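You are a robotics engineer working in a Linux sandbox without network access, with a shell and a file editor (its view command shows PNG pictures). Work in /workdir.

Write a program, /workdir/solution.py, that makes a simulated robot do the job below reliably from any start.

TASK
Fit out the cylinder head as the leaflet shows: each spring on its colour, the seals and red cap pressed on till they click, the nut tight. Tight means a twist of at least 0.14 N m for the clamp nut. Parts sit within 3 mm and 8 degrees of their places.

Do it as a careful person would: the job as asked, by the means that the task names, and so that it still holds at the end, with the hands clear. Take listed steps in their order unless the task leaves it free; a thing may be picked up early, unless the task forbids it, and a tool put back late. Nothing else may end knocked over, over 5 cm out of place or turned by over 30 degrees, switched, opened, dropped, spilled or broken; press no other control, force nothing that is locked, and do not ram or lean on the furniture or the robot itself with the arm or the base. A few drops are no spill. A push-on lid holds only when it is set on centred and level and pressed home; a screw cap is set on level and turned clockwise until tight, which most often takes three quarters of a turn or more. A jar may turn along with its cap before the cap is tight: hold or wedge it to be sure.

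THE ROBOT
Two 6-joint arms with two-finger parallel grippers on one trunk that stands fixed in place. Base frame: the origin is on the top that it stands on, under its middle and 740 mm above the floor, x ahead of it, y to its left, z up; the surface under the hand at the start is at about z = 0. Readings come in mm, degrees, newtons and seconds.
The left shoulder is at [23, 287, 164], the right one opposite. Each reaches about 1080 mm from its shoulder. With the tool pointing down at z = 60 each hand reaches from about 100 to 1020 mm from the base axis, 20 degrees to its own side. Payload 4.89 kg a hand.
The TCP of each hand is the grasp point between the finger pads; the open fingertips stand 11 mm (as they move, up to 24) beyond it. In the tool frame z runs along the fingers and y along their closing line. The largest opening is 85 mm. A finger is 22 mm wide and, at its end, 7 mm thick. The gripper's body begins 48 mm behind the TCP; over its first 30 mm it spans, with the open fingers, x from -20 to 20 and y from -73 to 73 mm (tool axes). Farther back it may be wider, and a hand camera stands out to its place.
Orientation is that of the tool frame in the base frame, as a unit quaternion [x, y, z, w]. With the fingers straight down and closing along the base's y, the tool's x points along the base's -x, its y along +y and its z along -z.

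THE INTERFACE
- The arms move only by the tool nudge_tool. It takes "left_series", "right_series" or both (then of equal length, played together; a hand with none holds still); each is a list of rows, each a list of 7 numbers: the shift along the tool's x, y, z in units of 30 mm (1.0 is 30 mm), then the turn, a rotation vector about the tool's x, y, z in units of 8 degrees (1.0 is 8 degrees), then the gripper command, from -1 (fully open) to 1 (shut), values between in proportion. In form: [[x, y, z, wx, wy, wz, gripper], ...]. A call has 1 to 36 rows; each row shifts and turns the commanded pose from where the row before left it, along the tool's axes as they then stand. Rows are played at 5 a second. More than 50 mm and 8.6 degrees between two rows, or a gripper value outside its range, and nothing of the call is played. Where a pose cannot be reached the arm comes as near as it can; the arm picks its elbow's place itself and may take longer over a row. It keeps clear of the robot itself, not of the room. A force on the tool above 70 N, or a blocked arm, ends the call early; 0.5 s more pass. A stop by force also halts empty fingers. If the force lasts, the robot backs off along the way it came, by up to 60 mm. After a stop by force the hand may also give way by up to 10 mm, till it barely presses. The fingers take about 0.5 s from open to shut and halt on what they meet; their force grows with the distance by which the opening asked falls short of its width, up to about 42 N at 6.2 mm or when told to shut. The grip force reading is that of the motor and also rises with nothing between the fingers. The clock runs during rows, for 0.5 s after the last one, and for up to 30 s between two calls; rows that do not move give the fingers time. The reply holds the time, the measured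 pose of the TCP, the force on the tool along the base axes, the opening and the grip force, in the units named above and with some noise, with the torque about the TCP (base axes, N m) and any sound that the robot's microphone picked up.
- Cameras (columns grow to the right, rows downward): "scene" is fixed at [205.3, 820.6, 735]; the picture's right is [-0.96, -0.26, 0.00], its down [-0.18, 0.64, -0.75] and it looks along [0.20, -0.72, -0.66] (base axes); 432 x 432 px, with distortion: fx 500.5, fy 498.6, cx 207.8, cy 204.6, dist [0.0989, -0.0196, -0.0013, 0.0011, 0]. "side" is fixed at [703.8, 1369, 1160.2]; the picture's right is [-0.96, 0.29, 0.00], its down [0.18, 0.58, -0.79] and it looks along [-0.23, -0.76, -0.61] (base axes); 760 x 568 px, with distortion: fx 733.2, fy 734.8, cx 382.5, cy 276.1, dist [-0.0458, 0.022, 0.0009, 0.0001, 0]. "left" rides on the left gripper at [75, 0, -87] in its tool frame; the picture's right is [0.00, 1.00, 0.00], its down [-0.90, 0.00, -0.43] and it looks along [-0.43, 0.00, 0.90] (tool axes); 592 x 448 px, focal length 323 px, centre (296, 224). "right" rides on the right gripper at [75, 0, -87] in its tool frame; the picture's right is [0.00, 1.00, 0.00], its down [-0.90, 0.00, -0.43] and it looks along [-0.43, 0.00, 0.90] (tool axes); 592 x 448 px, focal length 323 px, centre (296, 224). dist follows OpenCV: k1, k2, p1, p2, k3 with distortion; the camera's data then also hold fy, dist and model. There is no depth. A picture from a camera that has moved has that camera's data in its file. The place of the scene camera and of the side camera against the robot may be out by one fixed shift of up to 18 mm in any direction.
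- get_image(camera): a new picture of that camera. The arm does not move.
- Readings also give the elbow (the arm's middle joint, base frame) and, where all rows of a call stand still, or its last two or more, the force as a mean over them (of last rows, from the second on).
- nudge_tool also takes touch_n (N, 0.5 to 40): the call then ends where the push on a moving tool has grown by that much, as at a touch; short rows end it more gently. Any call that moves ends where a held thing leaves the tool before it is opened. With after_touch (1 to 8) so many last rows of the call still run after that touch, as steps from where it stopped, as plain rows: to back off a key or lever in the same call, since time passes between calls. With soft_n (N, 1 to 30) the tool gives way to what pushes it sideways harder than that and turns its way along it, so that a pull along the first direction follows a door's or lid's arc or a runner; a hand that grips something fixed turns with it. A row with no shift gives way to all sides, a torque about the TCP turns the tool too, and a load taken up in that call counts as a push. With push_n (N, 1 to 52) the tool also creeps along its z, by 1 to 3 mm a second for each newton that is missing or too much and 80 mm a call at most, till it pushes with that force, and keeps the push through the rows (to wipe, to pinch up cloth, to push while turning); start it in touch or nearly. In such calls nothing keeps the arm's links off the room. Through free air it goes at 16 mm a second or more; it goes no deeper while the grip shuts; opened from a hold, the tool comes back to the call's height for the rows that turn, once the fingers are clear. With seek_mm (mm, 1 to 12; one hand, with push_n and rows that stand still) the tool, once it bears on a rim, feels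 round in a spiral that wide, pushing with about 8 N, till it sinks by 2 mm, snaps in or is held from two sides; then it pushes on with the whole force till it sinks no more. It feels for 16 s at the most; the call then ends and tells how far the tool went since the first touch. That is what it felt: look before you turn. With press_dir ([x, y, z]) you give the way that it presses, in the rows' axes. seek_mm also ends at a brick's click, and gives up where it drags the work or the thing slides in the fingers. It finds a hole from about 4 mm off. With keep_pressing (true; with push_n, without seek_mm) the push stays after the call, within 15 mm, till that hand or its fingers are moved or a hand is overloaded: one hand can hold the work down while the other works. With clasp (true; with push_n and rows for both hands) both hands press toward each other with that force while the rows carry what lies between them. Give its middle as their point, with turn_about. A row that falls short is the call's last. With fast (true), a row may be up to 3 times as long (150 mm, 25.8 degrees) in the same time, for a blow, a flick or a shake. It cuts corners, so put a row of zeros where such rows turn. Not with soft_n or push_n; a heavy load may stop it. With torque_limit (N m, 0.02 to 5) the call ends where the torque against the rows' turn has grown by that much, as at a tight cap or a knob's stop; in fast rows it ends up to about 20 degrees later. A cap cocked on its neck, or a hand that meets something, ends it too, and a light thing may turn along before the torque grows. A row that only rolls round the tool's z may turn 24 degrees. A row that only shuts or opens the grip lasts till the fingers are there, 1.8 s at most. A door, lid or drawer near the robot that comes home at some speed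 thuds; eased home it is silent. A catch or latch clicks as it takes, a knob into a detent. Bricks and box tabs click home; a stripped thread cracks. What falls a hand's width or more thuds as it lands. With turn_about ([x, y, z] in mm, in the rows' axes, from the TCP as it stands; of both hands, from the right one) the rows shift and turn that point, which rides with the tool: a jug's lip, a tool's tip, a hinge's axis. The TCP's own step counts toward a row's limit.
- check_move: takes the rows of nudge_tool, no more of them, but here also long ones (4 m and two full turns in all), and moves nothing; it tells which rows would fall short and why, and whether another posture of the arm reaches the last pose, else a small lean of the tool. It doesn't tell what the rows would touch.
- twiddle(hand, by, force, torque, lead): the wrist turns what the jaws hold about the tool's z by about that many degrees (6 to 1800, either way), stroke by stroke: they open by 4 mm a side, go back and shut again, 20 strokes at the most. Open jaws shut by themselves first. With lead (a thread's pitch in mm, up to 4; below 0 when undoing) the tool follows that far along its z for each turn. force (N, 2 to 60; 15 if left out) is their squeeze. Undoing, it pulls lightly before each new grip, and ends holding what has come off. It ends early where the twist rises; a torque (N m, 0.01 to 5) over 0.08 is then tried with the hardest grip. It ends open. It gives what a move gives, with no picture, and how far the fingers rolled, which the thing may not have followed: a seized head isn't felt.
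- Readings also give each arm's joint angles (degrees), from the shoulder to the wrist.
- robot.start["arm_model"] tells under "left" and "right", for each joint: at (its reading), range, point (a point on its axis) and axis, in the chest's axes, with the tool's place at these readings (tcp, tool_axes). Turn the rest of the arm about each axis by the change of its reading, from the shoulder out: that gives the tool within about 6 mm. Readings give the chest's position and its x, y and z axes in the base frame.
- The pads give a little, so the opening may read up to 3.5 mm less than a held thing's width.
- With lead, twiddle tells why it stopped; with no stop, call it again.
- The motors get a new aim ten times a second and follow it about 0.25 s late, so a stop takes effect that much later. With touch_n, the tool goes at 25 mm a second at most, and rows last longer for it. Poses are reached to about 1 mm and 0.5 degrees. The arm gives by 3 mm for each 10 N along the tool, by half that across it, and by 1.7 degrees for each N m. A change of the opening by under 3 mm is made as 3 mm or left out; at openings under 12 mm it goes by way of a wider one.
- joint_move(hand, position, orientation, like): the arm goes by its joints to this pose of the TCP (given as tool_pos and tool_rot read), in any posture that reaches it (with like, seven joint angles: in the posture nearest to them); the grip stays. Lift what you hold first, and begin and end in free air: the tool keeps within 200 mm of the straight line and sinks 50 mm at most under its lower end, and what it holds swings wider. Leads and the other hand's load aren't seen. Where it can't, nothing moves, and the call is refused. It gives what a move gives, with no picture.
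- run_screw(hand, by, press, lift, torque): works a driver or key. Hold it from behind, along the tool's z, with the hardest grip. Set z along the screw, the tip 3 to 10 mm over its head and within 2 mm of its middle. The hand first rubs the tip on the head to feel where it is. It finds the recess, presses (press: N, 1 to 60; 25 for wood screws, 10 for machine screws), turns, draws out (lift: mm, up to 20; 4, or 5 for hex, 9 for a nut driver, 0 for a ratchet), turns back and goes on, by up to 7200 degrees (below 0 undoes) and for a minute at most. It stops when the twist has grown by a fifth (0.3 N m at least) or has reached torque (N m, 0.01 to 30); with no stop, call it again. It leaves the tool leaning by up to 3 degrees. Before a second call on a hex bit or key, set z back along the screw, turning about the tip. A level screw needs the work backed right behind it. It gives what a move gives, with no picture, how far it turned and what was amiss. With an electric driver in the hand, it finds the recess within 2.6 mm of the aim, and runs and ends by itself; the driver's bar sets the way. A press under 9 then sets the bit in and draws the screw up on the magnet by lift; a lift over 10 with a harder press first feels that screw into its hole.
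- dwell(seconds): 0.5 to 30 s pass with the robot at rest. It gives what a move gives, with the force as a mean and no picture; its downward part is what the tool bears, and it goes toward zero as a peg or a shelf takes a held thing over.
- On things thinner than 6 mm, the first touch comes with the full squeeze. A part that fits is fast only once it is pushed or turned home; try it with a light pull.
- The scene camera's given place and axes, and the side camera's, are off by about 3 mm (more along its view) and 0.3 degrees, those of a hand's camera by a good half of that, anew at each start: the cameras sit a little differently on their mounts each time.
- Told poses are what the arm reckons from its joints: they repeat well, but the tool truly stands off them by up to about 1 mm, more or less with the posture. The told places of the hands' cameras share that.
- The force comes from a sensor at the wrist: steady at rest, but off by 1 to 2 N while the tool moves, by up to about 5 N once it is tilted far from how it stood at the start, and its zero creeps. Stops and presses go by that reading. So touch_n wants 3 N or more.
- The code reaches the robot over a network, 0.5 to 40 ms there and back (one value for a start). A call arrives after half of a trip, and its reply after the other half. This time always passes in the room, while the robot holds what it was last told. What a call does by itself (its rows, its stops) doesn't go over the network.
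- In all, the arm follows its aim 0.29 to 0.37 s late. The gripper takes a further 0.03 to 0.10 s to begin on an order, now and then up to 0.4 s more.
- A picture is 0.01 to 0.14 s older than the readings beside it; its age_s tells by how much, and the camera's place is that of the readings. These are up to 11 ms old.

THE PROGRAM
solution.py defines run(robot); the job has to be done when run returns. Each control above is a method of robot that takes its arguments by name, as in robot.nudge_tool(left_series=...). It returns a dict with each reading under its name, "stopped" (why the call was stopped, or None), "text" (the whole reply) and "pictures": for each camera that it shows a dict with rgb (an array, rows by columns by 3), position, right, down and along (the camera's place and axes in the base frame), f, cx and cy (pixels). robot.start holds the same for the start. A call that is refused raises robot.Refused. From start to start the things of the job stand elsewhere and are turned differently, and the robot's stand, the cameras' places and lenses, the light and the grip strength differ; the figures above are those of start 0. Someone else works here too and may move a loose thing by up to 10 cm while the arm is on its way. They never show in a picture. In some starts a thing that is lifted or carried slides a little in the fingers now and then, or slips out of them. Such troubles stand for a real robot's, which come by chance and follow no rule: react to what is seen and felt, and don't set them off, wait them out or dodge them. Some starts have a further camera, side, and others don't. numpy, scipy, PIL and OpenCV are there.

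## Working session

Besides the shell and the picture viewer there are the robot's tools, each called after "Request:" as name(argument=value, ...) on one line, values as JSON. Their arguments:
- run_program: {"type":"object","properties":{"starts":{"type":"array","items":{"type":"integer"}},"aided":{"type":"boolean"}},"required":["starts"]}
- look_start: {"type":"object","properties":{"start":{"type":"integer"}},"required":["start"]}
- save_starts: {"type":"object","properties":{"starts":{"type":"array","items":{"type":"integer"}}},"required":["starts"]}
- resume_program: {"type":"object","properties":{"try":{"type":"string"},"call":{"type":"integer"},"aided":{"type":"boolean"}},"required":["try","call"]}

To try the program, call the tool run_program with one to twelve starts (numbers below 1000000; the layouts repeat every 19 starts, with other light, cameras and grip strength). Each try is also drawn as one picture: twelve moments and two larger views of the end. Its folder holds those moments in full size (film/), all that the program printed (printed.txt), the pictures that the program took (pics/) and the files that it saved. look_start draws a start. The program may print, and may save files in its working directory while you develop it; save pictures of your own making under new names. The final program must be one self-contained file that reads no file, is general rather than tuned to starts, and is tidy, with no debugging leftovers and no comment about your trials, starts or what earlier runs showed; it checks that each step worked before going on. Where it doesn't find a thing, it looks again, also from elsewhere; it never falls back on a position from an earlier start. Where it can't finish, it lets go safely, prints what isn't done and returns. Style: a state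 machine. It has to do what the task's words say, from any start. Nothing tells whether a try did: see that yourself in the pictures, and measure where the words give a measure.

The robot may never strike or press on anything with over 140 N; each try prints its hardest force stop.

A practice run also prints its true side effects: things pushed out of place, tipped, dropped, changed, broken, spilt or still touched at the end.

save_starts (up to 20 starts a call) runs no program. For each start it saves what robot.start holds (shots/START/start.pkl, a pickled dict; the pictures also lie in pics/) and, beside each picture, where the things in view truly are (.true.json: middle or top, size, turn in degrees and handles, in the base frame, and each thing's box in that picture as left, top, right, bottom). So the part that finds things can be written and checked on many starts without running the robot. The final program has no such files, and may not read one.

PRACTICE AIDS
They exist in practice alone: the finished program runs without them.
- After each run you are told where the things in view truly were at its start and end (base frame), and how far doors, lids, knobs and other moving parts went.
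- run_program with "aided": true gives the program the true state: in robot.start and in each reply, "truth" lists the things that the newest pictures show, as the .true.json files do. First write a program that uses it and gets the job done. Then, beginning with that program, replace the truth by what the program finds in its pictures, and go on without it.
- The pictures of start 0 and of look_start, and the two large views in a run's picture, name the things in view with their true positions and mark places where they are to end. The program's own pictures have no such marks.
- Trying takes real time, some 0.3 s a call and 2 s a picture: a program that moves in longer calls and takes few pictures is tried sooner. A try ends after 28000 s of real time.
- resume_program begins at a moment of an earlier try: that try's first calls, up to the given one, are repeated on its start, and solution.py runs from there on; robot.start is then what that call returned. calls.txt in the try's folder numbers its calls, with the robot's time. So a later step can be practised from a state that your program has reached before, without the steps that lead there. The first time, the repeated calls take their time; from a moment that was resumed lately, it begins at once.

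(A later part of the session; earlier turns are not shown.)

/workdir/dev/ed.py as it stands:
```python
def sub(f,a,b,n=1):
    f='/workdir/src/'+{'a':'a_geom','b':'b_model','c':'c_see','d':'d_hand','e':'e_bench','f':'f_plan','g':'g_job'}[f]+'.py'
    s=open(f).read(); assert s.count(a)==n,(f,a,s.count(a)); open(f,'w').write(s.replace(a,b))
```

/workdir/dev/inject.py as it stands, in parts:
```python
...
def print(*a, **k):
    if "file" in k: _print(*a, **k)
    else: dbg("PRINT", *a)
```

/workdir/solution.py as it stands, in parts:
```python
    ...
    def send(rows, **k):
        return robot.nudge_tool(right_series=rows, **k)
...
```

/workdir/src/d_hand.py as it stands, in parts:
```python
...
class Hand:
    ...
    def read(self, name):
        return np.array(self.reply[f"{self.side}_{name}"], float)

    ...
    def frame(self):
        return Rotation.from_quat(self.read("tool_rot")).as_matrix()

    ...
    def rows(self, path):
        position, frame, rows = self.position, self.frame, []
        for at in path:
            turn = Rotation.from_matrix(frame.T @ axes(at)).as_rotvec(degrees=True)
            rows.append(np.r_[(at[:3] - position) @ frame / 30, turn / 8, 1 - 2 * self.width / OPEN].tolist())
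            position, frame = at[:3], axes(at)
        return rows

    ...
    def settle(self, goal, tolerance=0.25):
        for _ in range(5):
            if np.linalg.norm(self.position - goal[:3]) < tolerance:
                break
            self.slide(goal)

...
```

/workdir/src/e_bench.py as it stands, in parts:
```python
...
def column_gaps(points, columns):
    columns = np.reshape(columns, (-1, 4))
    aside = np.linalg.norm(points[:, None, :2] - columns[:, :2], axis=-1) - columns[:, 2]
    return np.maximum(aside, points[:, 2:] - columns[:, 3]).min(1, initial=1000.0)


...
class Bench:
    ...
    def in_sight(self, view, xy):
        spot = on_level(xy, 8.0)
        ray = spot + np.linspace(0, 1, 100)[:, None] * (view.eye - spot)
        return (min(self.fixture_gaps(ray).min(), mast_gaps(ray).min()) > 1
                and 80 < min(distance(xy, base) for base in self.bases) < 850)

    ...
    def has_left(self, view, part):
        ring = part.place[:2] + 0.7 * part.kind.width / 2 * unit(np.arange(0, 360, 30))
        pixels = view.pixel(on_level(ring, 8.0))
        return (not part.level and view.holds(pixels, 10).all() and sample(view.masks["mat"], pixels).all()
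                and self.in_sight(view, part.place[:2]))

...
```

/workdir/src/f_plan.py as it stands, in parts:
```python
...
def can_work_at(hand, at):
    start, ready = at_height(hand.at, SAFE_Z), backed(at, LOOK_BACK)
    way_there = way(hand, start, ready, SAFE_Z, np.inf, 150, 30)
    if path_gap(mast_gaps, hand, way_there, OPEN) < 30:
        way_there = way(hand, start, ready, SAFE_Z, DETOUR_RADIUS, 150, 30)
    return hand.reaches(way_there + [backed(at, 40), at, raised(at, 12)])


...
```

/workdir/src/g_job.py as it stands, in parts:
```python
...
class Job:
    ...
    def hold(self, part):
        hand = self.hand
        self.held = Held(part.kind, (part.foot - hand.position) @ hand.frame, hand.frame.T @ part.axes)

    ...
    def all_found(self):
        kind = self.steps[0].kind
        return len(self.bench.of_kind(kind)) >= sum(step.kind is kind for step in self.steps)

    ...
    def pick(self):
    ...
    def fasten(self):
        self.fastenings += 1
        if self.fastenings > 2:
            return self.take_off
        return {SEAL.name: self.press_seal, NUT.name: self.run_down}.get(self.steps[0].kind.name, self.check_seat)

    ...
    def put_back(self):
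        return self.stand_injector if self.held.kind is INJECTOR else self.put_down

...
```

```bash
cd /workdir && cat src/f*.py
```

```text
# ---------------------------------------------------------------- planning

SAFE_Z = 340.0
LOOK_BACK = 150.0
WRIST_ROOM = 236.0
DETOUR_RADIUS = 280.0
PINCH_DEPTH, TIP_FLOOR = 5.0, 1.3
ANY_TURN, LENGTHWISE = range(0, 360, 15), (0, 180)
# The spot near the injector's centre of gravity, and its width there.
INJECTOR_WAIST = (0, 0, 76), 18

# swing: the change of pitch before the part is set down again; None if it can go straight to the head.
Grasp = namedtuple("Grasp", "at width opening swing")


class Held(namedtuple("Held", "kind foot axes")):
    """A part in the fingers: its foot and its axes, both in the tool's axes."""

    @cached_property
    def points(self):
        return self.foot + drum_circles(self.kind)[:, ::3].reshape(-1, 3) @ self.axes.T

    @property
    def yaw(self):
        """The part's yaw, counted from that of an upright hand."""
        return bearing(DOWN @ self.axes[:, 0])

    def pose_for(self, xy, z, yaw, pitch=0.0, over_foot=0.0):
        """The hand's pose that brings the part's foot, or a point on its axis, to this place."""
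        at = pose(xy, z, yaw, pitch)
        return at - np.r_[axes(at) @ (self.foot + over_foot * self.axes[:, 2]), 0, 0]

    def set_down(self, at):
        """The part as it will rest on the mat when it is let go at this pose."""
        kind, own = self.kind, axes(at) @ self.axes
        middle = at[:2] + (axes(at) @ self.foot + own[:, 2] * kind.height / 2)[:2]
        lying = [tilt for tilt in kind.rests if tilt not in (UPRIGHT, INVERTED)]
        if lying and abs(own[2, 2]) < 0.5 and kind is not RETAINER:
            return Part(kind, np.r_[middle, bearing(own[:, 2])], lying[0])
        inverted = own[2, 2] < 0 and INVERTED in kind.rests
        return Part(kind, np.r_[middle, bearing(own[:, 1]) - 90], INVERTED if inverted else UPRIGHT)


def pinch_pose(point, level, width, yaw, pitch):
    """The pose that has this point between the pads, as far from their edges as the bench allows."""
    cos, sin = np.abs(unit(pitch))
    room = point[2] - level - (0 if pitch else TIP_FLOOR)
    depth = min(PINCH_DEPTH, room / (cos + sin))
    aside = max(0.0, FINGER_HALF_WIDTH - (room - depth * cos) / sin) if pitch else 0.0
    at = pose(point, point[2], yaw, pitch)
    return at + np.r_[axes(at) @ (-np.sign(pitch) * aside, 0, depth - tip_length(width)), 0, 0]


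def pinches(part, turns, pitch, swing, spot=None, width=None, by_ends=False):
    """Grasps with their costs, at these turns of the hand from the part's yaw, at a spot in its own axes."""
    kind, width = part.kind, width or part.kind.width
    point, length = part.points(spot or (0, 0, kind.pinch_z)), part.axes[:, 0 if kind is CLAMP else 2]
    point[2] = max(point[2], part.level + PINCH_DEPTH)
    for turn, aside in itertools.product(turns, (0, -6, 6) if swing == 0 else (0,)):
        yaw = part.place[2] + turn
        along = np.degrees(np.arcsin(min(1, abs(length[:2] @ unit(yaw + 90)))))
        askew = 90 - along if by_ends else along
        if askew < 32:
            at = pinch_pose(point + np.r_[aside * unit(yaw), 0], part.level, width, yaw, pitch)
            for play, crowding in ((14, 0), (7, 3)):
                yield Grasp(at, width, width + play + 0.6 * askew, swing), crowding + 0.3 * askew + 0.7 * abs(aside)


def useful_grasps(part):
    """The grasps from which a part can be fitted or, if it has fallen over, be turned towards upright."""
    kind = part.kind
    ahead, back = {RETAINER.name: (33, -67), INJECTOR.name: (28, -59)}.get(kind.name, (25, -55))
    if part.tilt == UPRIGHT:
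        square = {CLAMP.name: LENGTHWISE, NUT.name: range(0, 360, 60)}.get(kind.name, ANY_TURN)
        yield from pinches(part, square, 0, None)
        return
    spot, width = INJECTOR_WAIST if kind is INJECTOR else (None, None)
    for end, pitch, swing in ((0, back, ahead - back), (180, ahead, back - ahead)):
        turns = ANY_TURN if part.tilt == INVERTED else LENGTHWISE if kind in SPRINGS else [end]
        yield from pinches(part, turns, pitch, swing, spot, width)


def moving_grasps(part):
    """The grasps by which a part can at least be brought to a better place."""
    kind, middle = part.kind, (0, 0, part.kind.height / 2)
    if kind is CLAMP:
        holds = [(None, None)] + [((eye.x, 0, kind.pinch_z), 2 * eye.radius) for eye in kind.drums[:2]]
    elif kind is INJECTOR:
        holds = [INJECTOR_WAIST, ((0, 0, 50), 18), (None, None)]
    elif part.lying:
        holds = [(middle, None), (middle, kind.height, True)]
        holds += [((0, 0, share * kind.height), None) for share in (0.25, 0.75) if kind in SPRINGS]
    else:
        holds = [(None, None)]
    for pitch, (rank, hold) in itertools.product((0, 15, -15, 25, -25, -35, -45, -55), enumerate(holds)):
        for grasp, cost in pinches(part, ANY_TURN, pitch, 0, *hold):
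            yield grasp, cost + 4 * min(rank, 1) + 0.15 * abs(pitch)


def path_gap(gaps, hand, path, opening, held=None):
    """The least room that the gripper, what it holds and the wrist have along a path."""
    gripper = gripper_points(opening)
    skin = np.vstack([gripper, held.points]) if held else gripper
    points = np.array([at[:3] + skin @ axes(at).T for at in path])
    over_bench = points[:, :len(gripper)][:, gripper[:, 2] < -40, 2].min()
    joints = np.vstack([hand.wrist_joints(at) for at in path])
    wrist_gap = min(gaps(joints).min(), joints[:, 2].min()) - WRIST_RADIUS
    return min(gaps(points.reshape(-1, 3)).min(), over_bench, wrist_gap)


def crampedness(gaps, hand, at, opening, held=None):
    """A cost for how twisted and hemmed in the hand is at a pose and on its way in; infinite if it won't fit."""
    twist = abs(wrap(at[3] - hand.heading(at)))
    way_in = [backed(at, length) for length in (0, 15, 35, 70, 110, LOOK_BACK)]
    if twist > 160 or min(np.hypot(*hand.wrist(stop)) for stop in way_in[::5]) < WRIST_ROOM:
        return np.inf
    gap = path_gap(gaps, hand, way_in, opening, held)
    return 0.02 * twist - min(gap, 15) - 3 * min(gap, 4) if gap > 0 else np.inf


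def way(hand, start, goal, level, radius, *steps):
    """The way between two poses that is at least this high and at most this far from the arm's base."""
    first, last = (at_height(at, max(at[2], level)) for at in (start, goal))
    stops = [start, first, hand.drawn_in(first, radius), hand.drawn_in(last, radius), last, goal]
    legs = [leg for leg in zip(stops, stops[1:]) if not np.allclose(*leg)]
    return [at for leg in legs for at in hand.route(*leg, *steps)] or [goal]


def can_work_at(hand, at):
    start, ready = at_height(hand.at, SAFE_Z), backed(at, LOOK_BACK)
    way_there = way(hand, start, ready, SAFE_Z, np.inf, 150, 30)
    if path_gap(mast_gaps, hand, way_there, OPEN) < 30:
        way_there = way(hand, start, ready, SAFE_Z, DETOUR_RADIUS, 150, 30)
    return hand.reaches(way_there + [backed(at, 40), at, raised(at, 12)])


def best_reachable(hand, options):
    """Of (cost, poses, choice), the cheapest choice whose poses the arm can all reach."""
    ranked = sorted((option for option in options if option[0] < np.inf), key=lambda option: option[0])
    return next((choice for _, poses, choice in ranked[:80] if all(can_work_at(hand, at) for at in poses)), None)


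def plan_grasp(bench, hand, part, blocked):
    """The best grasp of a part that is not like one of the blocked poses."""
    def is_new(at):
        return all(distance(at, old) > 8 or abs(wrap(at[3] - old[3])) > 50 or abs(at[4] - old[4]) > 15
                   for old in blocked)

    gaps = bench.obstacles(but=part)
    for grasps in [moving_grasps] if part.stray else [useful_grasps, moving_grasps]:
        best = best_reachable(hand, [(cost + crampedness(gaps, hand, grasp.at, grasp.opening), [grasp.at], grasp)
                                     for grasp, cost in grasps(part) if is_new(grasp.at)])
        if best:
            return best
    return None


def plan_set_down(bench, hand, held, pitch):
    """A pose at this pitch in which the held part just touches an open piece of the mat, handy for the next grasp."""
    gaps = bench.obstacles()
    spots = CELLS[::6, ::6][bench.bare[::6, ::6]]
    reach = np.linalg.norm(spots - hand.base, axis=1)
    spots = spots[(reach > 300) & (reach < 600) & (spots[:, 0] > 150) & (hand.sign * spots[:, 1] > 15)]
    costs = (0.02 * np.linalg.norm(spots - hand.position[:2], axis=1)
             - 0.2 * np.minimum(gaps(on_level(spots, 0.0)), 95))
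    opening = hand.read("opening")
    lowest = (np.vstack([gripper_points(opening), held.points]) @ axes(pose((0, 0), 0, 0, pitch))[2]).min()
    options = []
    for index, turn in itertools.product(np.argsort(costs)[:30], range(-180, 180, 30)):
        at = held.pose_for(spots[index], 0, hand.at[3] + turn, pitch, held.kind.height / 2)
        at = at_height(at, -lowest)
        cost = costs[index] + 0.02 * abs(turn) + crampedness(gaps, hand, at, opening + 14, held)
        if cost < np.inf:
            handy = (grasp.at for grasp, _ in useful_grasps(held.set_down(at))
                     if crampedness(gaps, hand, grasp.at, grasp.opening) < -15)
            options += [(cost + 60, [at], at)] + [(cost, [at, then], at) for then in itertools.islice(handy, 1)]
    return best_reachable(hand, options)


def plan_into_holder(bench, hand, held, pitch):
    """A pose at this pitch in which the held injector stands in its holder."""
    gaps = bench.obstacles(but=bench.holder)
    poses = [held.pose_for(bench.holder.place, HOLDER_FLOOR_Z, yaw, pitch) for yaw in ANY_TURN]
    return best_reachable(hand, [(crampedness(gaps, hand, at, held.kind.width + 20), [at], at) for at in poses])


def plan_route(bench, hand, goal, held):
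    """The lowest way to a pose that keeps well clear of all things."""
    start, gaps, opening = hand.at, bench.obstacles(), max(hand.width, hand.read("opening"))
    wanted = min(15, path_gap(gaps, hand, [start, goal], opening, held) - 1)
    for radius, level in itertools.product((np.inf, DETOUR_RADIUS), (0, 150, 215, 275, SAFE_Z)):
        path = way(hand, start, goal, level, radius, 25 if held else 42)
        in_the_way = mast_gaps if level == SAFE_Z else gaps
        if path_gap(in_the_way, hand, path, opening, held) > wanted and hand.reaches(path):
            return path
    raise NoWay(f"the {hand.side} arm finds no way to its goal")
```

```bash
cd /workdir && cat src/g*.py; cat dev/build.py dev/devtail.py
```

```text
# ---------------------------------------------------------------- the job

SWEEP = [(430, 400, 0), (270, 400, -20), (270, 130, -20), (430, 130, 0)]
CALIBRATION = [(0, -40, SAFE_Z, 0), (30, 30, SAFE_Z, 130), (-30, 30, SAFE_Z, -130),
               (0, -25, 195, -130), (0, 25, 195, 130), (0, 0, 195, 0)]
LOOKOUTS = ([pose((x, y), SAFE_Z, 0, pitch) for x, pitch in ((270, -20), (440, 0))
             for y in (-510, -310, -100, 100, 310, 510)]
            + [pose((560, y), SAFE_Z, 0, -12) for y in (-330, -110, 110, 330)]
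            + [pose((160, y), SAFE_Z, 0, -35) for y in (-160, 160)])
RING = [(-140, 150), (-70, 150), (0, 150), (0, 0), (70, 150), (140, 150)]
NUT_PITCH = 1.5
# Twists in N m. A turning nut resists far more than it holds at rest, hence the margin over the 0.14 asked for.
BEARING_TWIST, LEAST_TWIST, AIMED_TWIST, UNDOING_TWIST = 0.23, 0.16, 0.35, 1.0
PRESS_FORCES = (20, 30, 40, 50)
TRIES_PER_STEP = 24


class Job:
    """The state machine: each state is a method that returns the next one."""

    def __init__(self, robot):
        self.robot = robot
        self.hands = [Hand(robot, "left"), Hand(robot, "right")]
        self.hand = self.hands[0]
        self.bench = Bench([hand.base for hand in self.hands])
        self.steps = list(STEPS)
        self.part = self.grasp = self.held = self.lost_at = None
        self.aim = self.turn = self.foot_z = None
        self.surveyed = self.searched = self.on_head = False
        self.blocked = []
        self.tries = self.fastenings = 0

    def run(self):
        state = self.survey
        while state and self.tries < TRIES_PER_STEP + 8:
            try:
                dbg("state", state.__name__, self.steps[0].kind.name if self.steps else "")
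                state = state()
            except (Setback, self.robot.Refused) as setback:
                print(f"Setback: {setback}")
                self.tries += 1
                state = self.recover
        for step in self.steps:
            print(f"Not done: {step.kind.name}")

    # ---- helpers

    def travel(self, goal):
        self.hand.follow(plan_route(self.bench, self.hand, goal, self.held))

    def park(self):
        self.hand.width = OPEN
        self.hand.slide(at_height(self.hand.at, SAFE_Z), 42)
        self.hand.follow(self.hand.route(self.hand.at, pose((430, 520 * self.hand.sign), SAFE_Z, 0)))

    def use(self, hand):
        if hand is not self.hand:
            self.park()
            self.hand = hand

    def hand_for(self, xy):
        return min(self.hands, key=lambda hand: distance(hand.base, xy))

    def look_from(self, at):
        self.travel(at)
        return self.hand.look()

    def hold(self, part):
        hand = self.hand
        self.held = Held(part.kind, (part.foot - hand.position) @ hand.frame, hand.frame.T @ part.axes)

    def held_foot(self):
        return self.hand.position + self.hand.frame @ self.held.foot

    def let_go(self, play):
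        self.held = None
        self.hand.grip(self.hand.read("opening") + play)

    def fitting_turn(self):
        """The hand's yaw from that of the head: square to it, so that the fingers pass between the valves."""
        head = self.bench.head
        if self.held.kind is CLAMP:
            return -self.held.yaw
        return 180 * round((self.hand.heading(pose(head, 0, 0)) - head[2]) / 180)

    def over_aim(self, tip_z, opening):
        """The upright pose over the place being worked on, with the fingertips at this height."""
        return pose(self.aim, tip_z + tip_length(opening), self.bench.head[2] + self.turn)

    def take_aim(self, view):
        """Measures the head anew, and with it the place where the step's part goes."""
        step = self.steps[0]
        head, share = fit_rims([view], HEAD_RIMS, [self.bench.head], (3, 1.5, 1))
        if share < 0.25:
            head, share = fit_rims([view], HEAD_RIMS, [find_head(view)[1]], (3, 1.5, 1))
        dbg("head", head, share)
        if share < 0.25:
            raise Setback("the head is not seen")
        self.bench.head, self.aim = head, placed(step.spot, head)
        if step.kind in (CLAMP, CAP):
            top = measure_part(view, Part(INJECTOR, head, level=INJECTOR_SEAT_Z))
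            dbg("injector top", None if top is None else top.place - head)
            if top:
                self.aim += (top.place - head)[:2] * (0.5 if step.kind is CLAMP else 1)

    def plan(self):
        """Plans a grasp of the chosen part with either hand, or else of a neighbour that is in its way."""
        by_distance = sorted(self.bench.parts, key=lambda part: distance(part.place, self.part.place))
        neighbours = [part for part in by_distance if 1 < distance(part.place, self.part.place) < 80]
        hands = sorted(self.hands, key=lambda hand: hand is not self.hand)
        for part, hand in itertools.product([self.part] + neighbours, hands):
            self.use(hand)
            self.grasp = plan_grasp(self.bench, hand, part, self.blocked)
            dbg("plan", part.kind.name, part.place, part.tilt, self.grasp)
            if self.grasp:
                self.part = part
                return
        self.bench.forget(self.part)
        self.blocked = []
        raise Setback(f"the {self.part.kind.name} is out of reach")

    def measure(self, view):
        """The chosen part as this close view shows it, or None if it is not there."""
        guess = self.part
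        for part in self.bench.note_parts(view):
            if part.kind is guess.kind and distance(part.place, guess.place) < 15:
                guess = guess._replace(place=np.r_[part.place[:2], guess.place[2]])
        if guess.level == HOLDER_FLOOR_Z:
            return measure_part(view, guess)
        part = recognise(view, guess, 8)
        dbg("recognised", part.tilt, part.place, part.quality)
        if part.quality < 0.45:
            return None
        exact = measure_part(view, part) if part.tilt == UPRIGHT else None
        return exact if exact or part.kind is CLAMP else part._replace(quality=1.0)

    def all_found(self):
        kind = self.steps[0].kind
        return len(self.bench.of_kind(kind)) >= sum(step.kind is kind for step in self.steps)

    def search_around(self, centre):
        """Looks at a place from all sides, for a part that has come to rest on or against something."""
        self.use(self.hand_for(centre))
        heading, views = self.hand.heading(pose(centre, 0, 0)), []
        for twist, back in RING:
            with contextlib.suppress(NoWay):
                views.append(self.look_from(pose(centre - back * unit(heading + twist), 290, heading + twist)))
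        part = self.bench.find_stray(views, self.steps[0].kind, centre) if len(views) > 2 else None
        dbg("stray", len(views), *([part.tilt, part.middle, part.place[2], part.quality] if part else []))
        if part and part.quality > 0.4:
            self.bench.put(part)

    def press_home(self):
        for force in PRESS_FORCES:
            if not self.hand.clicked:
                self.hand.push(force)

    def turn_nut(self, degrees, torque):
        """Tells why the turning ended early, if it did."""
        hand = self.hand
        hand.reply = self.robot.twiddle(hand=hand.side, by=degrees, force=20, torque=torque,
                                        lead=NUT_PITCH * np.sign(degrees).item())
        dbg("twiddled", hand.at, hand.reply["stopped"], hand.reply.get("fingers rolled"), hand.read("opening"))
        hand.width = NUT.width + 10
        return hand.reply["stopped"] or ""

    def step_done(self):
        self.bench.note_fitted(self.steps.pop(0))
        self.tries, self.on_head, self.blocked = 0, False, []
        return self.choose

    # ---- states

    def survey(self):
        """Looks over the bench with both hands, and finds the head, the parts and what is in the way."""
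        for hand in self.hands:
            hand.slide(at_height(hand.at, SAFE_Z))
        for self.hand in self.hands:
            self.park()
        views = []
        for hand in self.hands[::-1]:
            self.use(hand)
            for x, y, pitch in SWEEP:
                hand.follow(hand.route(hand.at, pose((x, y * hand.sign), SAFE_Z, 0, pitch)))
                views.append(hand.look())
            hand.camera.mat = commonest_colour([view.rgb for view in views[-len(SWEEP):]])
        self.bench.head = max((find_head(view) for view in views), key=lambda find: find[0])[1]
        for hand in self.hands:
            self.use(hand)
            views += self.calibrate()
        holders = [part for view in views for part in spot_parts(view) if part.kind is HOLDER]
        self.bench.holder = max(holders, key=lambda part: part.quality, default=None)
        self.bench.expect_injector()
        self.bench.note_mat(views)
        for view in views:
            self.bench.note_parts(view)
        dbg("parts", len(self.bench.parts))
        self.surveyed = True
        return self.choose

    def calibrate(self):
        """Fits the head's place and the camera's mount to several views of the head."""
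        hand, views, guesses = self.hand, [], []
        for x, y, z, twist in CALIBRATION:
            at = pose(self.bench.head[:2] + (x, y), z, 0)
            at[3] = hand.heading(at) + twist
            hand.follow(hand.route(hand.at, at))
            views.append(hand.look())
            score, guess = find_head(views[-1])
            if score < 0.4:
                raise Setback("the head is not seen")
            guesses.append(fit_rims(views[-1:], HEAD_RIMS, [guess], (3, 2.5))[0])
        self.bench.head, share = fit_rims(views, HEAD_RIMS, guesses, (3, 1.5, 1), calibrate=True)
        dbg("calibrated", hand.side, self.bench.head, share, hand.camera.mount)
        if share < 0.5:
            raise Setback("the views of the head do not agree")
        return views

    def choose(self):
        """Chooses the part for the next step, and the hand nearest to it."""
        self.tries += 1
        if not self.steps or self.tries > TRIES_PER_STEP:
            return self.finish
        parts = self.bench.of_kind(self.steps[0].kind)
        if not parts or not (self.all_found() or self.searched):
            return self.search
        self.part = max(parts, key=lambda part: (part.level, part.quality))
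        self.use(self.hand_for(self.part.place))
        return self.inspect

    def search(self):
        """Looks for a missing part: close by, all over the mat, and then on and against things."""
        kind, first, start = self.steps[0].kind, self.hand, at_height(self.hand.at, SAFE_Z)
        self.hand.width, self.searched = OPEN, True
        lookouts = sorted(((self.hand_for(at), at) for at in LOOKOUTS),
                          key=lambda lookout: (lookout[0] is not first, distance(lookout[1], start)))
        for hand, at in [(first, start)] + lookouts:
            self.use(hand)
            with contextlib.suppress(NoWay):
                self.bench.note_parts(self.look_from(at), missing=kind)
            if self.all_found():
                return self.choose
        for centre in (self.bench.head, start if self.lost_at is None else self.lost_at):
            self.search_around(centre[:2])
            if self.all_found():
                return self.choose
        if kind is INJECTOR:
            self.bench.expect_injector()
        self.bench.ruled_out = []
        self.tries += TRIES_PER_STEP // 4
        return self.choose

    def inspect(self):
        """Looks at the part from where the hand will come down on it, till plan and picture agree."""
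        looks = []
        while True:
            self.plan()
            ready = backed(self.grasp.at, 75 if self.part.level else LOOK_BACK)
            if self.part.stray or len(looks) > 3 or looks and distance(ready, looks[-1]) < 8:
                return self.pick
            looks.append(ready)
            self.hand.width = OPEN
            part = self.measure(self.look_from(ready))
            self.bench.forget(self.part)
            if part is None:
                self.bench.ruled_out.append(self.part)
                self.searched = False
                return self.choose
            self.part = part
            self.bench.put(part)

    def pick(self):
        hand, part, (at, width, opening, swing) = self.hand, self.part, self.grasp
        hand.width = opening
        self.travel(backed(at, 75 if part.level == HOLDER_FLOOR_Z else LOOK_BACK))
        hand.slide(backed(at, 60))
        hand.settle(backed(at, 60 if part.stray else 45), 0.5)
        if not hand.feel(at, 6):
            hand.settle(at, 0.3)
        elif np.linalg.norm(hand.position - at[:3]) > 2.5:
            if part.stray:
                self.bench.forget(part)
            raise Setback(f"the fingers met something on the way to the {part.kind.name}")
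        hand.grip(0)
        dbg("gripped", hand.position - at[:3], hand.read("opening"), hand.read("grip_force"), hand.read("wrist_force"))
        self.bench.forget(part)
        least, most = (width - 3.5, width + 3) if swing is None else (0.6 * width, width + 6) if swing else (9, opening)
        if not least < hand.read("opening") < most:
            raise Setback(f"the fingers did not close on the {part.kind.name}")
        if part.lying or part.kind is CLAMP and width == CLAMP.width:
            part = part._replace(place=part.place - (0, 0, wrap(part.place[2] - at[3], 90)))
        if part.level == HOLDER_FLOOR_Z:
            self.bench.holder = Part(HOLDER, part.place)
        self.hold(part)
        self.bench.ruled_out = []
        if swing is None:
            self.held.foot[1] = 0
        hand.slide(backed(at, 65), 12)
        if swing is None and part.kind is self.steps[0].kind:
            return self.carry
        return self.stand_injector if part.kind is INJECTOR and swing != 0 else self.put_down

    def put_down(self):
        """Sets the held part on an open piece of the mat, turned as the grasp was meant to turn it."""
        hand, held = self.hand, self.held
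        at = plan_set_down(self.bench, hand, held, self.grasp.at[4] + (self.grasp.swing or 0))
        dbg("set down at", at)
        if at is None:
            raise Setback("there is no room to put a part down")
        self.travel(raised(backed(at, 35), 15))
        hand.slide(raised(at, 10))
        hand.feel(raised(at, -6), 4)
        dbg("put down", hand.at - at)
        self.bench.put(held.set_down(hand.at))
        self.let_go(14)
        hand.slide(backed(at, 40), 10)
        hand.slide(backed(at, LOOK_BACK))
        return self.choose

    def stand_injector(self):
        """Puts the injector, which can't stand by itself, back into its holder."""
        hand = self.hand
        at = plan_into_holder(self.bench, hand, self.held, self.grasp.at[4] + (self.grasp.swing or 0))
        dbg("into holder at", at)
        if at is None:
            raise Setback("the holder is out of reach")
        self.travel(raised(at, HOLDER.height + 20))
        hand.settle(raised(at, HOLDER.height + 5))
        hand.feel(raised(at, -6), 5)
        dbg("in holder", hand.at - at, hand.read("wrist_force"))
        if hand.position[2] > at[2] + 10:
            hand.push(10, seek_mm=8, press_dir=(-hand.frame[2]).tolist())
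            dbg("in holder", hand.at - at, hand.read("wrist_force"))
        self.let_go(16)
        self.bench.expect_injector()
        hand.slide(backed(hand.at, 100), 10)
        return self.choose

    def carry(self):
        """Brings the part over the head, to where the camera sees its place."""
        self.turn = self.fitting_turn()
        step, yaw = self.steps[0], self.bench.head[2] + self.turn
        on_injector = step.kind in (CLAMP, CAP)
        over = self.bench.head[:2] + 45 * unit(yaw) if on_injector else placed(step.spot, self.bench.head)
        self.take_aim(self.look_from(self.held.pose_for(over, 190 if on_injector else 165, yaw)))
        return self.insert

    def insert(self):
        """Lowers the part onto its guide by feel, and lets go once it is well on."""
        step, hand, held, yaw = self.steps[0], self.hand, self.held, self.bench.head[2] + self.turn
        hand.clicked = False
        hand.slide(held.pose_for(self.aim, self.held_foot()[2], yaw))
        hand.slide(held.pose_for(self.aim, step.entry_z + 12, yaw))
        hand.settle(held.pose_for(self.aim, step.entry_z + 12, yaw))
        self.on_head, self.fastenings, self.foot_z = True, 0, step.rest_z
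        hand.feel(held.pose_for(self.aim, step.rest_z - 7, yaw), 6)
        dbg("felt", self.held_foot() - (*self.aim, step.rest_z), hand.read("wrist_force"))
        if self.held_foot()[2] > step.rest_z + 3:
            hand.push(10, seek_mm=4)
            dbg("sought", self.held_foot() - (*self.aim, step.rest_z), hand.read("wrist_force"))
        if self.held_foot()[2] > min(step.rest_z + 8, step.entry_z - 1.5):
            raise Setback(f"the {step.kind.name} does not go on")
        self.let_go(10)
        hand.slide(raised(hand.at, 15), 8)
        return self.fasten

    def fasten(self):
        self.fastenings += 1
        if self.fastenings > 2:
            return self.take_off
        return {SEAL.name: self.press_seal, NUT.name: self.run_down}.get(self.steps[0].kind.name, self.check_seat)

    def press_seal(self):
        """Takes the seal by its neck and presses on its shoulder till it clicks."""
        step, hand = self.steps[0], self.hand
        widths = []
        for neck_z in (11, 12.5, 9):
            if hand.clicked:
                break
            at = self.over_aim(step.rest_z + neck_z, SEAL.width)
            hand.slide(raised(at, 8))
            hand.feel(at, 6)
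            hand.settle(at, 0.4)
            hand.grip(0)
            dbg("neck", hand.position - at[:3], hand.read("opening"), hand.read("wrist_force"))
            widths.append(hand.read("opening"))
            if widths[-1] > 12.5:
                self.press_home()
            hand.grip(SEAL.width + 10)
        hand.slide(self.over_aim(step.entry_z + 25, SEAL.width))
        if not hand.clicked:
            self.on_head = max(widths) > 12.5
            raise Setback("the seal does not click" if self.on_head else "no seal is on the valve")
        return self.step_done()

    def run_down(self):
        """Turns the nut down the stud till it bears on the clamp."""
        step, hand = self.steps[0], self.hand
        for turns in range(0, 14, 2):
            foot_z = max(step.rest_z - turns * NUT_PITCH, step.home_z + 1)
            hand.slide(self.over_aim(foot_z + 5, NUT.width))
            if "torque asked for" in self.turn_nut(720, BEARING_TWIST):
                return self.tighten
        raise Setback("the nut does not run down")

    def tighten(self):
        """Turns the nut on by small steps, and measures after each what twist it holds."""
        hand, twists = self.hand, [0.0]
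        zero = hand.twist()
        hand.grip(0)
        while twists[-1] < AIMED_TWIST and len(twists) < 10:
            hand.slide(hand.at - (0, 0, 0, 2, 0))
            twists.append(hand.twist() - zero)
        dbg("twists", zero, np.array(twists), hand.read("opening"), hand.read("grip_force"), hand.at[3])
        hand.grip(NUT.width + 12)
        hand.slide(raised(hand.at, 25), 8)
        if max(twists) < LEAST_TWIST:
            raise Setback("the nut does not come tight")
        return self.check_seat

    def check_seat(self):
        """Feels with the fingertips whether the part's top is as high as it should be; presses the cap on."""
        step, hand = self.steps[0], self.hand
        home = self.over_aim(step.home_z + step.kind.height, step.straddle)
        hand.slide(at_height(hand.at, max(hand.position[2], home[2] + 18)))
        hand.slide(raised(home, 18))
        hand.grip(step.straddle)
        hand.settle(raised(home, 18), 0.4)
        hand.feel(raised(home, -8), 6)
        dbg("top", True, hand.position - home[:3], hand.read("opening"))
        if step.kind is CAP and hand.position[2] > home[2] - 2.5:
            self.press_home()
            dbg("top pressed", hand.clicked, hand.position - home[:3], hand.read("wrist_force"))
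        proud = hand.position[2] - home[2]
        self.foot_z = step.home_z + proud
        hand.slide(raised(home, 25))
        if proud < -2.5:
            self.on_head = False
            raise Setback(f"no {step.kind.name} is in its place")
        if proud > 2.2 or step.kind is CAP and not hand.clicked:
            raise Setback(f"the {step.kind.name} is not home")
        return self.step_done()

    def take_off(self):
        """Takes a part that will not sit right off the head, to begin the step again."""
        step, hand, kind = self.steps[0], self.hand, self.steps[0].kind
        self.fastenings = 0
        at = self.over_aim(self.foot_z + kind.pinch_z - 2, kind.width)
        hand.grip(kind.width + 12)
        hand.slide(raised(at, 30))
        hand.feel(at, 6)
        for _ in range(5 if kind is NUT else 0):
            if self.turn_nut(-720, UNDOING_TWIST):
                break
        hand.grip(0)
        if abs(hand.read("opening") - kind.width) > 4.5:
            self.on_head = hand.read("opening") > kind.width
            raise Setback(f"the {kind.name} can't be taken off")
        self.hold(Part(kind, np.r_[self.aim, self.bench.head[2]], level=self.foot_z + hand.position[2] - at[2]))
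        self.grasp = Grasp(at, kind.width, hand.width, None)
        if hand.feel(raised(at, step.entry_z - self.foot_z + 10), 25):
            self.let_go(10)
            raise Setback(f"the {kind.name} is stuck")
        self.on_head = False
        return self.put_back

    def put_back(self):
        return self.stand_injector if self.held.kind is INJECTOR else self.put_down

    def recover(self):
        """Gets the hand clear after a setback, and goes on from what it still holds or has put on."""
        hand, holding = self.hand, self.held and self.hand.read("opening") > 8
        if self.grasp:
            self.blocked.append(self.grasp.at)
        if not holding:
            self.held, self.lost_at = None, hand.position
            hand.grip(max(hand.read("opening") + 8, 27))
        hand.slide(backed(hand.at, np.clip(240 - hand.position[2], 0, LOOK_BACK)))
        if self.tries > TRIES_PER_STEP + (2 if holding else 0):
            return self.finish
        if holding:
            self.on_head = False
            return self.put_back
        if not self.surveyed:
            return self.survey
        if self.steps and self.steps[0].kind is INJECTOR and not self.on_head:
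            self.bench.expect_injector()
        self.searched = False
        return self.fasten if self.on_head else self.choose

    def finish(self):
        """Lets go of what is still held where it touches down, and gets the hand clear."""
        if self.held:
            self.hand.feel(at_height(self.hand.at, 0), 4)
            self.let_go(14)
        self.park()
        return None


def run(robot):
    Job(robot).run()
import sys,glob,re
s=''.join(open(f).read() for f in sorted(glob.glob('/workdir/src/*.py')))
if len(sys.argv)>1 and sys.argv[1]=='final':
    s=''.join(l for l in s.splitlines(True) if not l.strip().startswith('dbg('))
else:
    s+=open('/workdir/dev/devtail.py').read()
    if len(sys.argv)>1: s+=open(sys.argv[1]).read()
compile(s,'s','exec'); open('/workdir/solution.py','w').write(s)


import pickle, traceback
np.set_printoptions(precision=2, suppress=True, linewidth=250)
LOG = []
_out = open("dbg.txt", "w")
def dbg(*a):
    print(len(CALLS), *[round(float(x), 2) if isinstance(x, (float, np.floating)) else x for x in a], file=_out, flush=True)
CALLS = []
class Rec:
    def __init__(s, robot): s.r, s.start, s.Refused = robot, robot.start, robot.Refused
    def __getattr__(s, n):
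        def f(**k):
            r = getattr(s.r, n)(**k); CALLS.append(n)
            if r.get("stopped") and "as much as was asked" not in r["stopped"]: dbg("   stopped:", n, r["stopped"][:200], r["left_tool_pos"], r["right_tool_pos"])
            if r.get("heard"): dbg("   heard:", r["heard"])
            if n == "get_image": s.truth = r.get("truth")
            return r
        return f
_look = Hand.look
def look(self):
    v = _look(self)
    LOG.append(dict(n=len(CALLS), side=self.side, told=v.told, tcp=v.tcp, R=self.frame, w=float(self.read("opening")), fingers=v.fingers, cam=self.camera.__dict__, truth=self.robot.truth))
    return v
Hand.look = look
_print = print
def print(*a, **k):
    _print(*a, **k)
    if "file" not in k: dbg("PRINT", *a)
def run(robot):
    try:
        Job(Rec(robot)).run()
    finally:
        pickle.dump(LOG, open("log.pkl", "wb"))
```

```bash
cd /workdir && python dev/build.py final && awk 'length>120{print FILENAME": "FNR": "length": "$0}' solution.py; python -m pyflakes solution.py 2>&1 | head; python - <<'E'
import ast,collections,re
s=open('/workdir/solution.py').read()
t=ast.parse(s)
names=collections.Counter(re.findall(r'[A-Za-z_][A-Za-z_0-9]*',s))
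print([n for n,c in names.items() if c==1 and (n.isupper() or any(isinstance(x,(ast.FunctionDef,ast.ClassDef)) and x.name==n for x in ast.walk(t)))])
for f in ast.walk(t):
    if isinstance(f,ast.FunctionDef):
        st={n.id for n in ast.walk(f) if isinstance(n,ast.Name) and isinstance(n.ctx,ast.Store)}|{a.arg for a in f.args.args}
        ld={n.id for n in ast.walk(f) if isinstance(n,ast.Name) and isinstance(n.ctx,ast.Load)}
        u=st-ld-{'_','self'}
        if u: print(f.name,u)
attrs=collections.Counter((n.attr,type(n.ctx).__name__) for n in ast.walk(t) if isinstance(n,ast.Attribute))
print([a for (a,c) in attrs if c=='Store' and (a,'Load') not in attrs])
print([f.name for f in ast.walk(t) if isinstance(f,(ast.FunctionDef,ast.ClassDef)) and not ast.get_docstring(f)])
E
wc solution.py; cat dev/ed.py dev/brief.py dev/odd.py
```

```text
solution.py: 96: 129:                 [Drum(15.3, 6, 11, IRON, 5.9), Drum(15.8, 6.2, 10.8, DARK), Drum(10.4, 0, 6, IRON, 5.9), Drum(11, 0.2, 6, DARK)],
python3.13: No module named pyflakes
['INTER_LINEAR', 'BORDER_REPLICATE', 'MORPH_ELLIPSE', 'RETR_CCOMP', 'CHAIN_APPROX_NONE', 'INTER_CUBIC', 'TCP', 'DIST_L2', 'N']
[]
['wrap', 'unit', 'bearing', 'turned', 'distance', 'on_level', 'axes', 'raised', 'at_height', 'backed', 'log_colours', 'sample', 'disc', 'Hand', 'column_gaps', 'mast_gaps', 'can_work_at', 'run', 'lying', 'axes', 'foot', 'middle', 'points', '__init__', '__init__', 'told_axes', 'eye', 'axes', 'pixel', 'holds', 'colours', 'greyness', 'masks', 'plan', 'mean_between', 'spread_of', 'best_turn', 'fit', '__init__', 'read', 'position', 'frame', 'at', 'rows', 'still_rows', 'send', 'reaches', 'settle', 'grip', 'look', '__init__', 'of_kind', 'expect_injector', 'note_fitted', 'in_sight', 'over_head', 'has_left', 'put', 'forget', 'points',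 'is_new', '__init__', 'run', 'travel', 'park', 'use', 'hand_for', 'look_from', 'hold', 'held_foot', 'let_go', 'all_found', 'press_home', 'step_done', 'pick', 'fasten', 'put_back', 'ring', 'misses', 'with_priors', 'gaps', 'cover']
 1595  8920 75908 solution.py
def sub(f,a,b,n=1):
    f='/workdir/src/'+{'a':'a_geom','b':'b_model','c':'c_see','d':'d_hand','e':'e_bench','f':'f_plan','g':'g_job'}[f]+'.py'
    s=open(f).read(); assert s.count(a)==n,(f,a,s.count(a)); open(f,'w').write(s.replace(a,b))
import sys,glob,re
# compact story of each try: drops, recognised tilts, setbacks, and what was left
for d in sorted(glob.glob(f'/workdir/runs/{sys.argv[1]}_start*'),key=lambda d:int(d.split('start')[1])):
    out=[];left=[];st='';last=''
    for l in open(d+'/dbg.txt'):
        w=l.split(); n=w[0]; t=None
        if ' state ' in l:
            st=w[2]
            if st in('put_down','stand_injector','take_off','search'): t=st[:5]
        elif 'injected drop' in l: t=f'\n  {n} DROP '+' '.join(w[4:]).replace('[ ','[').replace('.','')
        elif 'left the tool' in l and 'PRINT' not in l: t=f'\n  {n} SLIP {st}'
        elif 'recognised' in l and (w[2]!='0' or float(w[-1])<0.6): t=f'r{w[2]}/{w[-1]}'
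        elif ' stray ' in l: t=n+':'+' '.join(w[1:]).replace('[ ','[')
        elif 'Not done' in l: left.append(w[-1])
        elif 'Setback' in l and 'injected' not in l and 'left the tool' not in l: t=f'<{n} {st}: '+' '.join(w[3:])[:60]+'>'
        elif 'ODD' in l: t='{'+l.strip()[:80]+'}'
        if t and t!=last: out.append(t); last=t
    s=' '.join(out); lines=[x[:int(sys.argv[2]) if len(sys.argv)>2 else 230] for x in s.split('\n')]
    print(d.split('/')[-1],'LEFT '+str(len(left))+' '+left[0] if left else 'DONE','\n'.join(lines))
import sys,glob,re
run=sys.argv[1]
for d in sorted(glob.glob(f'/workdir/runs/{run}_start*'),key=lambda d:int(d.split('start')[1])):
    out=[]; st=''
    for l in open(d+'/dbg.txt'):
        l=l.rstrip(); n=l.split()[0] if l else ''
        if ' state ' in l: st=' '.join(l.split()[2:]); continue
        odd=any(k in l for k in('PRINT','SKIP','thud','crack','limit','blocked','ODD'))
        if 'left the tool' in l: odd=True; l=re.sub(r'nudge_tool stopped|; the commanded.*one','',l)
        m=re.search(r'in hand \[\s*(\S+)\s+(\S+?)\s*\] (\S+) (\S+) (\S+)',l)
        if m and (abs(float(m[1]))>1.5 or abs(float(m[2]))>1.2 or float(m[4])<0.3 or abs(float(m[3]))>1.5): odd=True
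        m=re.search(r' top (True|False) \[\s*(\S+)\s+(\S+)\s+(\S+?)\s*\]',l)
        if m and (m[1]=='False' or abs(float(m[4])-0.3)>1.6): odd=True
        if 'top pressed False' in l: odd=True
        if 'PRINT Setback' in l and 'left the tool' in l: odd=False
        if odd: out.append(f'  {l[:130]} <{st}>')
    print(d.split('/')[-1]); print('\n'.join(out[:int(sys.argv[2]) if len(sys.argv)>2 else 14]))
```

```bash
cd /workdir/dev && cp -r ../src src_v5 && python - <<'E'
from ed import sub
sub('a','import contextlib\n','''"""Fits out the cylinder head: seals, springs, retainers, injector, clamp, nut and cap, in the leaflet's order.

The hands' cameras find the head and the parts. Each part is picked up, lowered onto its guide by feel,
fastened and checked. Lengths are in mm, angles in degrees and forces in N, all in the base frame.
"""

import contextlib
''')
sub('b','''                [Drum(15.3, 6, 11, IRON, 5.9), Drum(15.8, 6.2, 10.8, DARK), Drum(10.4, 0, 6, IRON, 5.9), Drum(11, 0.2, 6, DARK)],
''','''                [Drum(15.3, 6, 11, IRON, 5.9), Drum(15.8, 6.2, 10.8, DARK),
                 Drum(10.4, 0, 6, IRON, 5.9), Drum(11, 0.2, 6, DARK)],
''')
sub('b','''SEAL = Kind("seal", "green", 15, 17, 7.5, (UPRIGHT, LYING + 4, INVERTED),
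            [Drum(8.3, 0, 8.7, GREEN, 6.3), Drum(7, 8.7, 10, DARK), Drum(7.5, 11, 13, STEEL),
             Drum(7.1, 10, 15, GREEN, 4.6)], [Rim(0, 0, 15, 4.6, -1)])
SPRINGS = (BLUE_SPRING, YELLOW_SPRING)
''','''SPRINGS = (BLUE_SPRING, YELLOW_SPRING)
SEAL = Kind("seal", "green", 15, 17, 7.5, (UPRIGHT, LYING + 4, INVERTED),
            [Drum(8.3, 0, 8.7, GREEN, 6.3), Drum(7, 8.7, 10, DARK), Drum(7.5, 11, 13, STEEL),
             Drum(7.1, 10, 15, GREEN, 4.6)], [Rim(0, 0, 15, 4.6, -1)])
''')
sub('d','''class Hand:
    def __init__''','''class Hand:
    """One arm, with its gripper and its camera; width is the opening last asked for."""

    def __init__''')
sub('d','''    def rows(self, path):
''','''    def rows(self, path):
        """The rows for nudge_tool that lead from where the hand is through these poses."""
''')
sub('d','''    def send(self, rows, **options):
''','''    def send(self, rows, **options):
        """Plays rows and listens for a click; tells why they were stopped, if they were."""
''')
sub('d','''    def settle(self, goal, tolerance=0.25):
''','''    def settle(self, goal, tolerance=0.25):
        """Takes out what is left between the hand and a pose close by."""
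''')
sub('e','''def column_gaps(points, columns):
''','''def column_gaps(points, columns):
    """How far each point is from the nearest of these upright cylinders."""
''')
sub('e','''        self.robot_zone = (CELLS[..., 0] < 110) | np.any(
            [np.linalg.norm(CELLS - base, axis=-1) < 210 for base in bases], 0)
''','')
sub('e','''        covered = ~(self.bare | near_known | self.robot_zone)
''','''        near_robot = np.any([CELLS[..., 0] < 110]
                            + [np.linalg.norm(CELLS - base, axis=-1) < 210 for base in self.bases], 0)
        covered = ~(self.bare | near_known | near_robot)
''')
sub('e','''    def in_sight(self, view, xy):
''','''    def in_sight(self, view, xy):
        """Whether a spot on the mat is within reach, and not hidden by the head, the holder or the mast."""
''')
sub('e','''    def has_left(self, view, part):
''','''    def has_left(self, view, part):
        """Whether the picture shows bare mat where a part was."""
''')
sub('f','''def can_work_at(hand, at):
''','''def can_work_at(hand, at):
    """Whether the arm can get to a pose from above, and lift off from it."""
''')
sub('g','''    def pick(self):
''','''    def pick(self):
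        """Grasps the part, checks by the opening that it is between the fingers, and lifts it."""
''')
sub('g','''    def fasten(self):
''','''    def fasten(self):
        """Goes on as the part that was put on needs it; after two failures it is taken off again."""
''')
sub('g','''    def put_back(self):
''','''    def put_back(self):
        """Returns the held part to the bench."""
''')
sub('g','''    def use(self, hand):
''','''    def use(self, hand):
        """Goes on with this hand, and gets the other one out of its way."""
''')
sub('g','''    def hold(self, part):
''','''    def hold(self, part):
        """Notes how the part that the fingers have just closed on sits in them."""
''')
sub('g','''    def all_found(self):
''','''    def all_found(self):
        """Whether a loose part is known for each step that is left of the present kind."""
''')
E
cd .. && python dev/build.py final && awk 'length>120{print FILENAME": "FNR": "length": "$0}' solution.py; python dev/build.py; grep -n "robot_zone" src/*.py
```

```text
(no output)
```

```bash
cd /workdir && python dev/build.py && ls runs | tail -3
```

```text
039_start24
039_start30
040_start24
```

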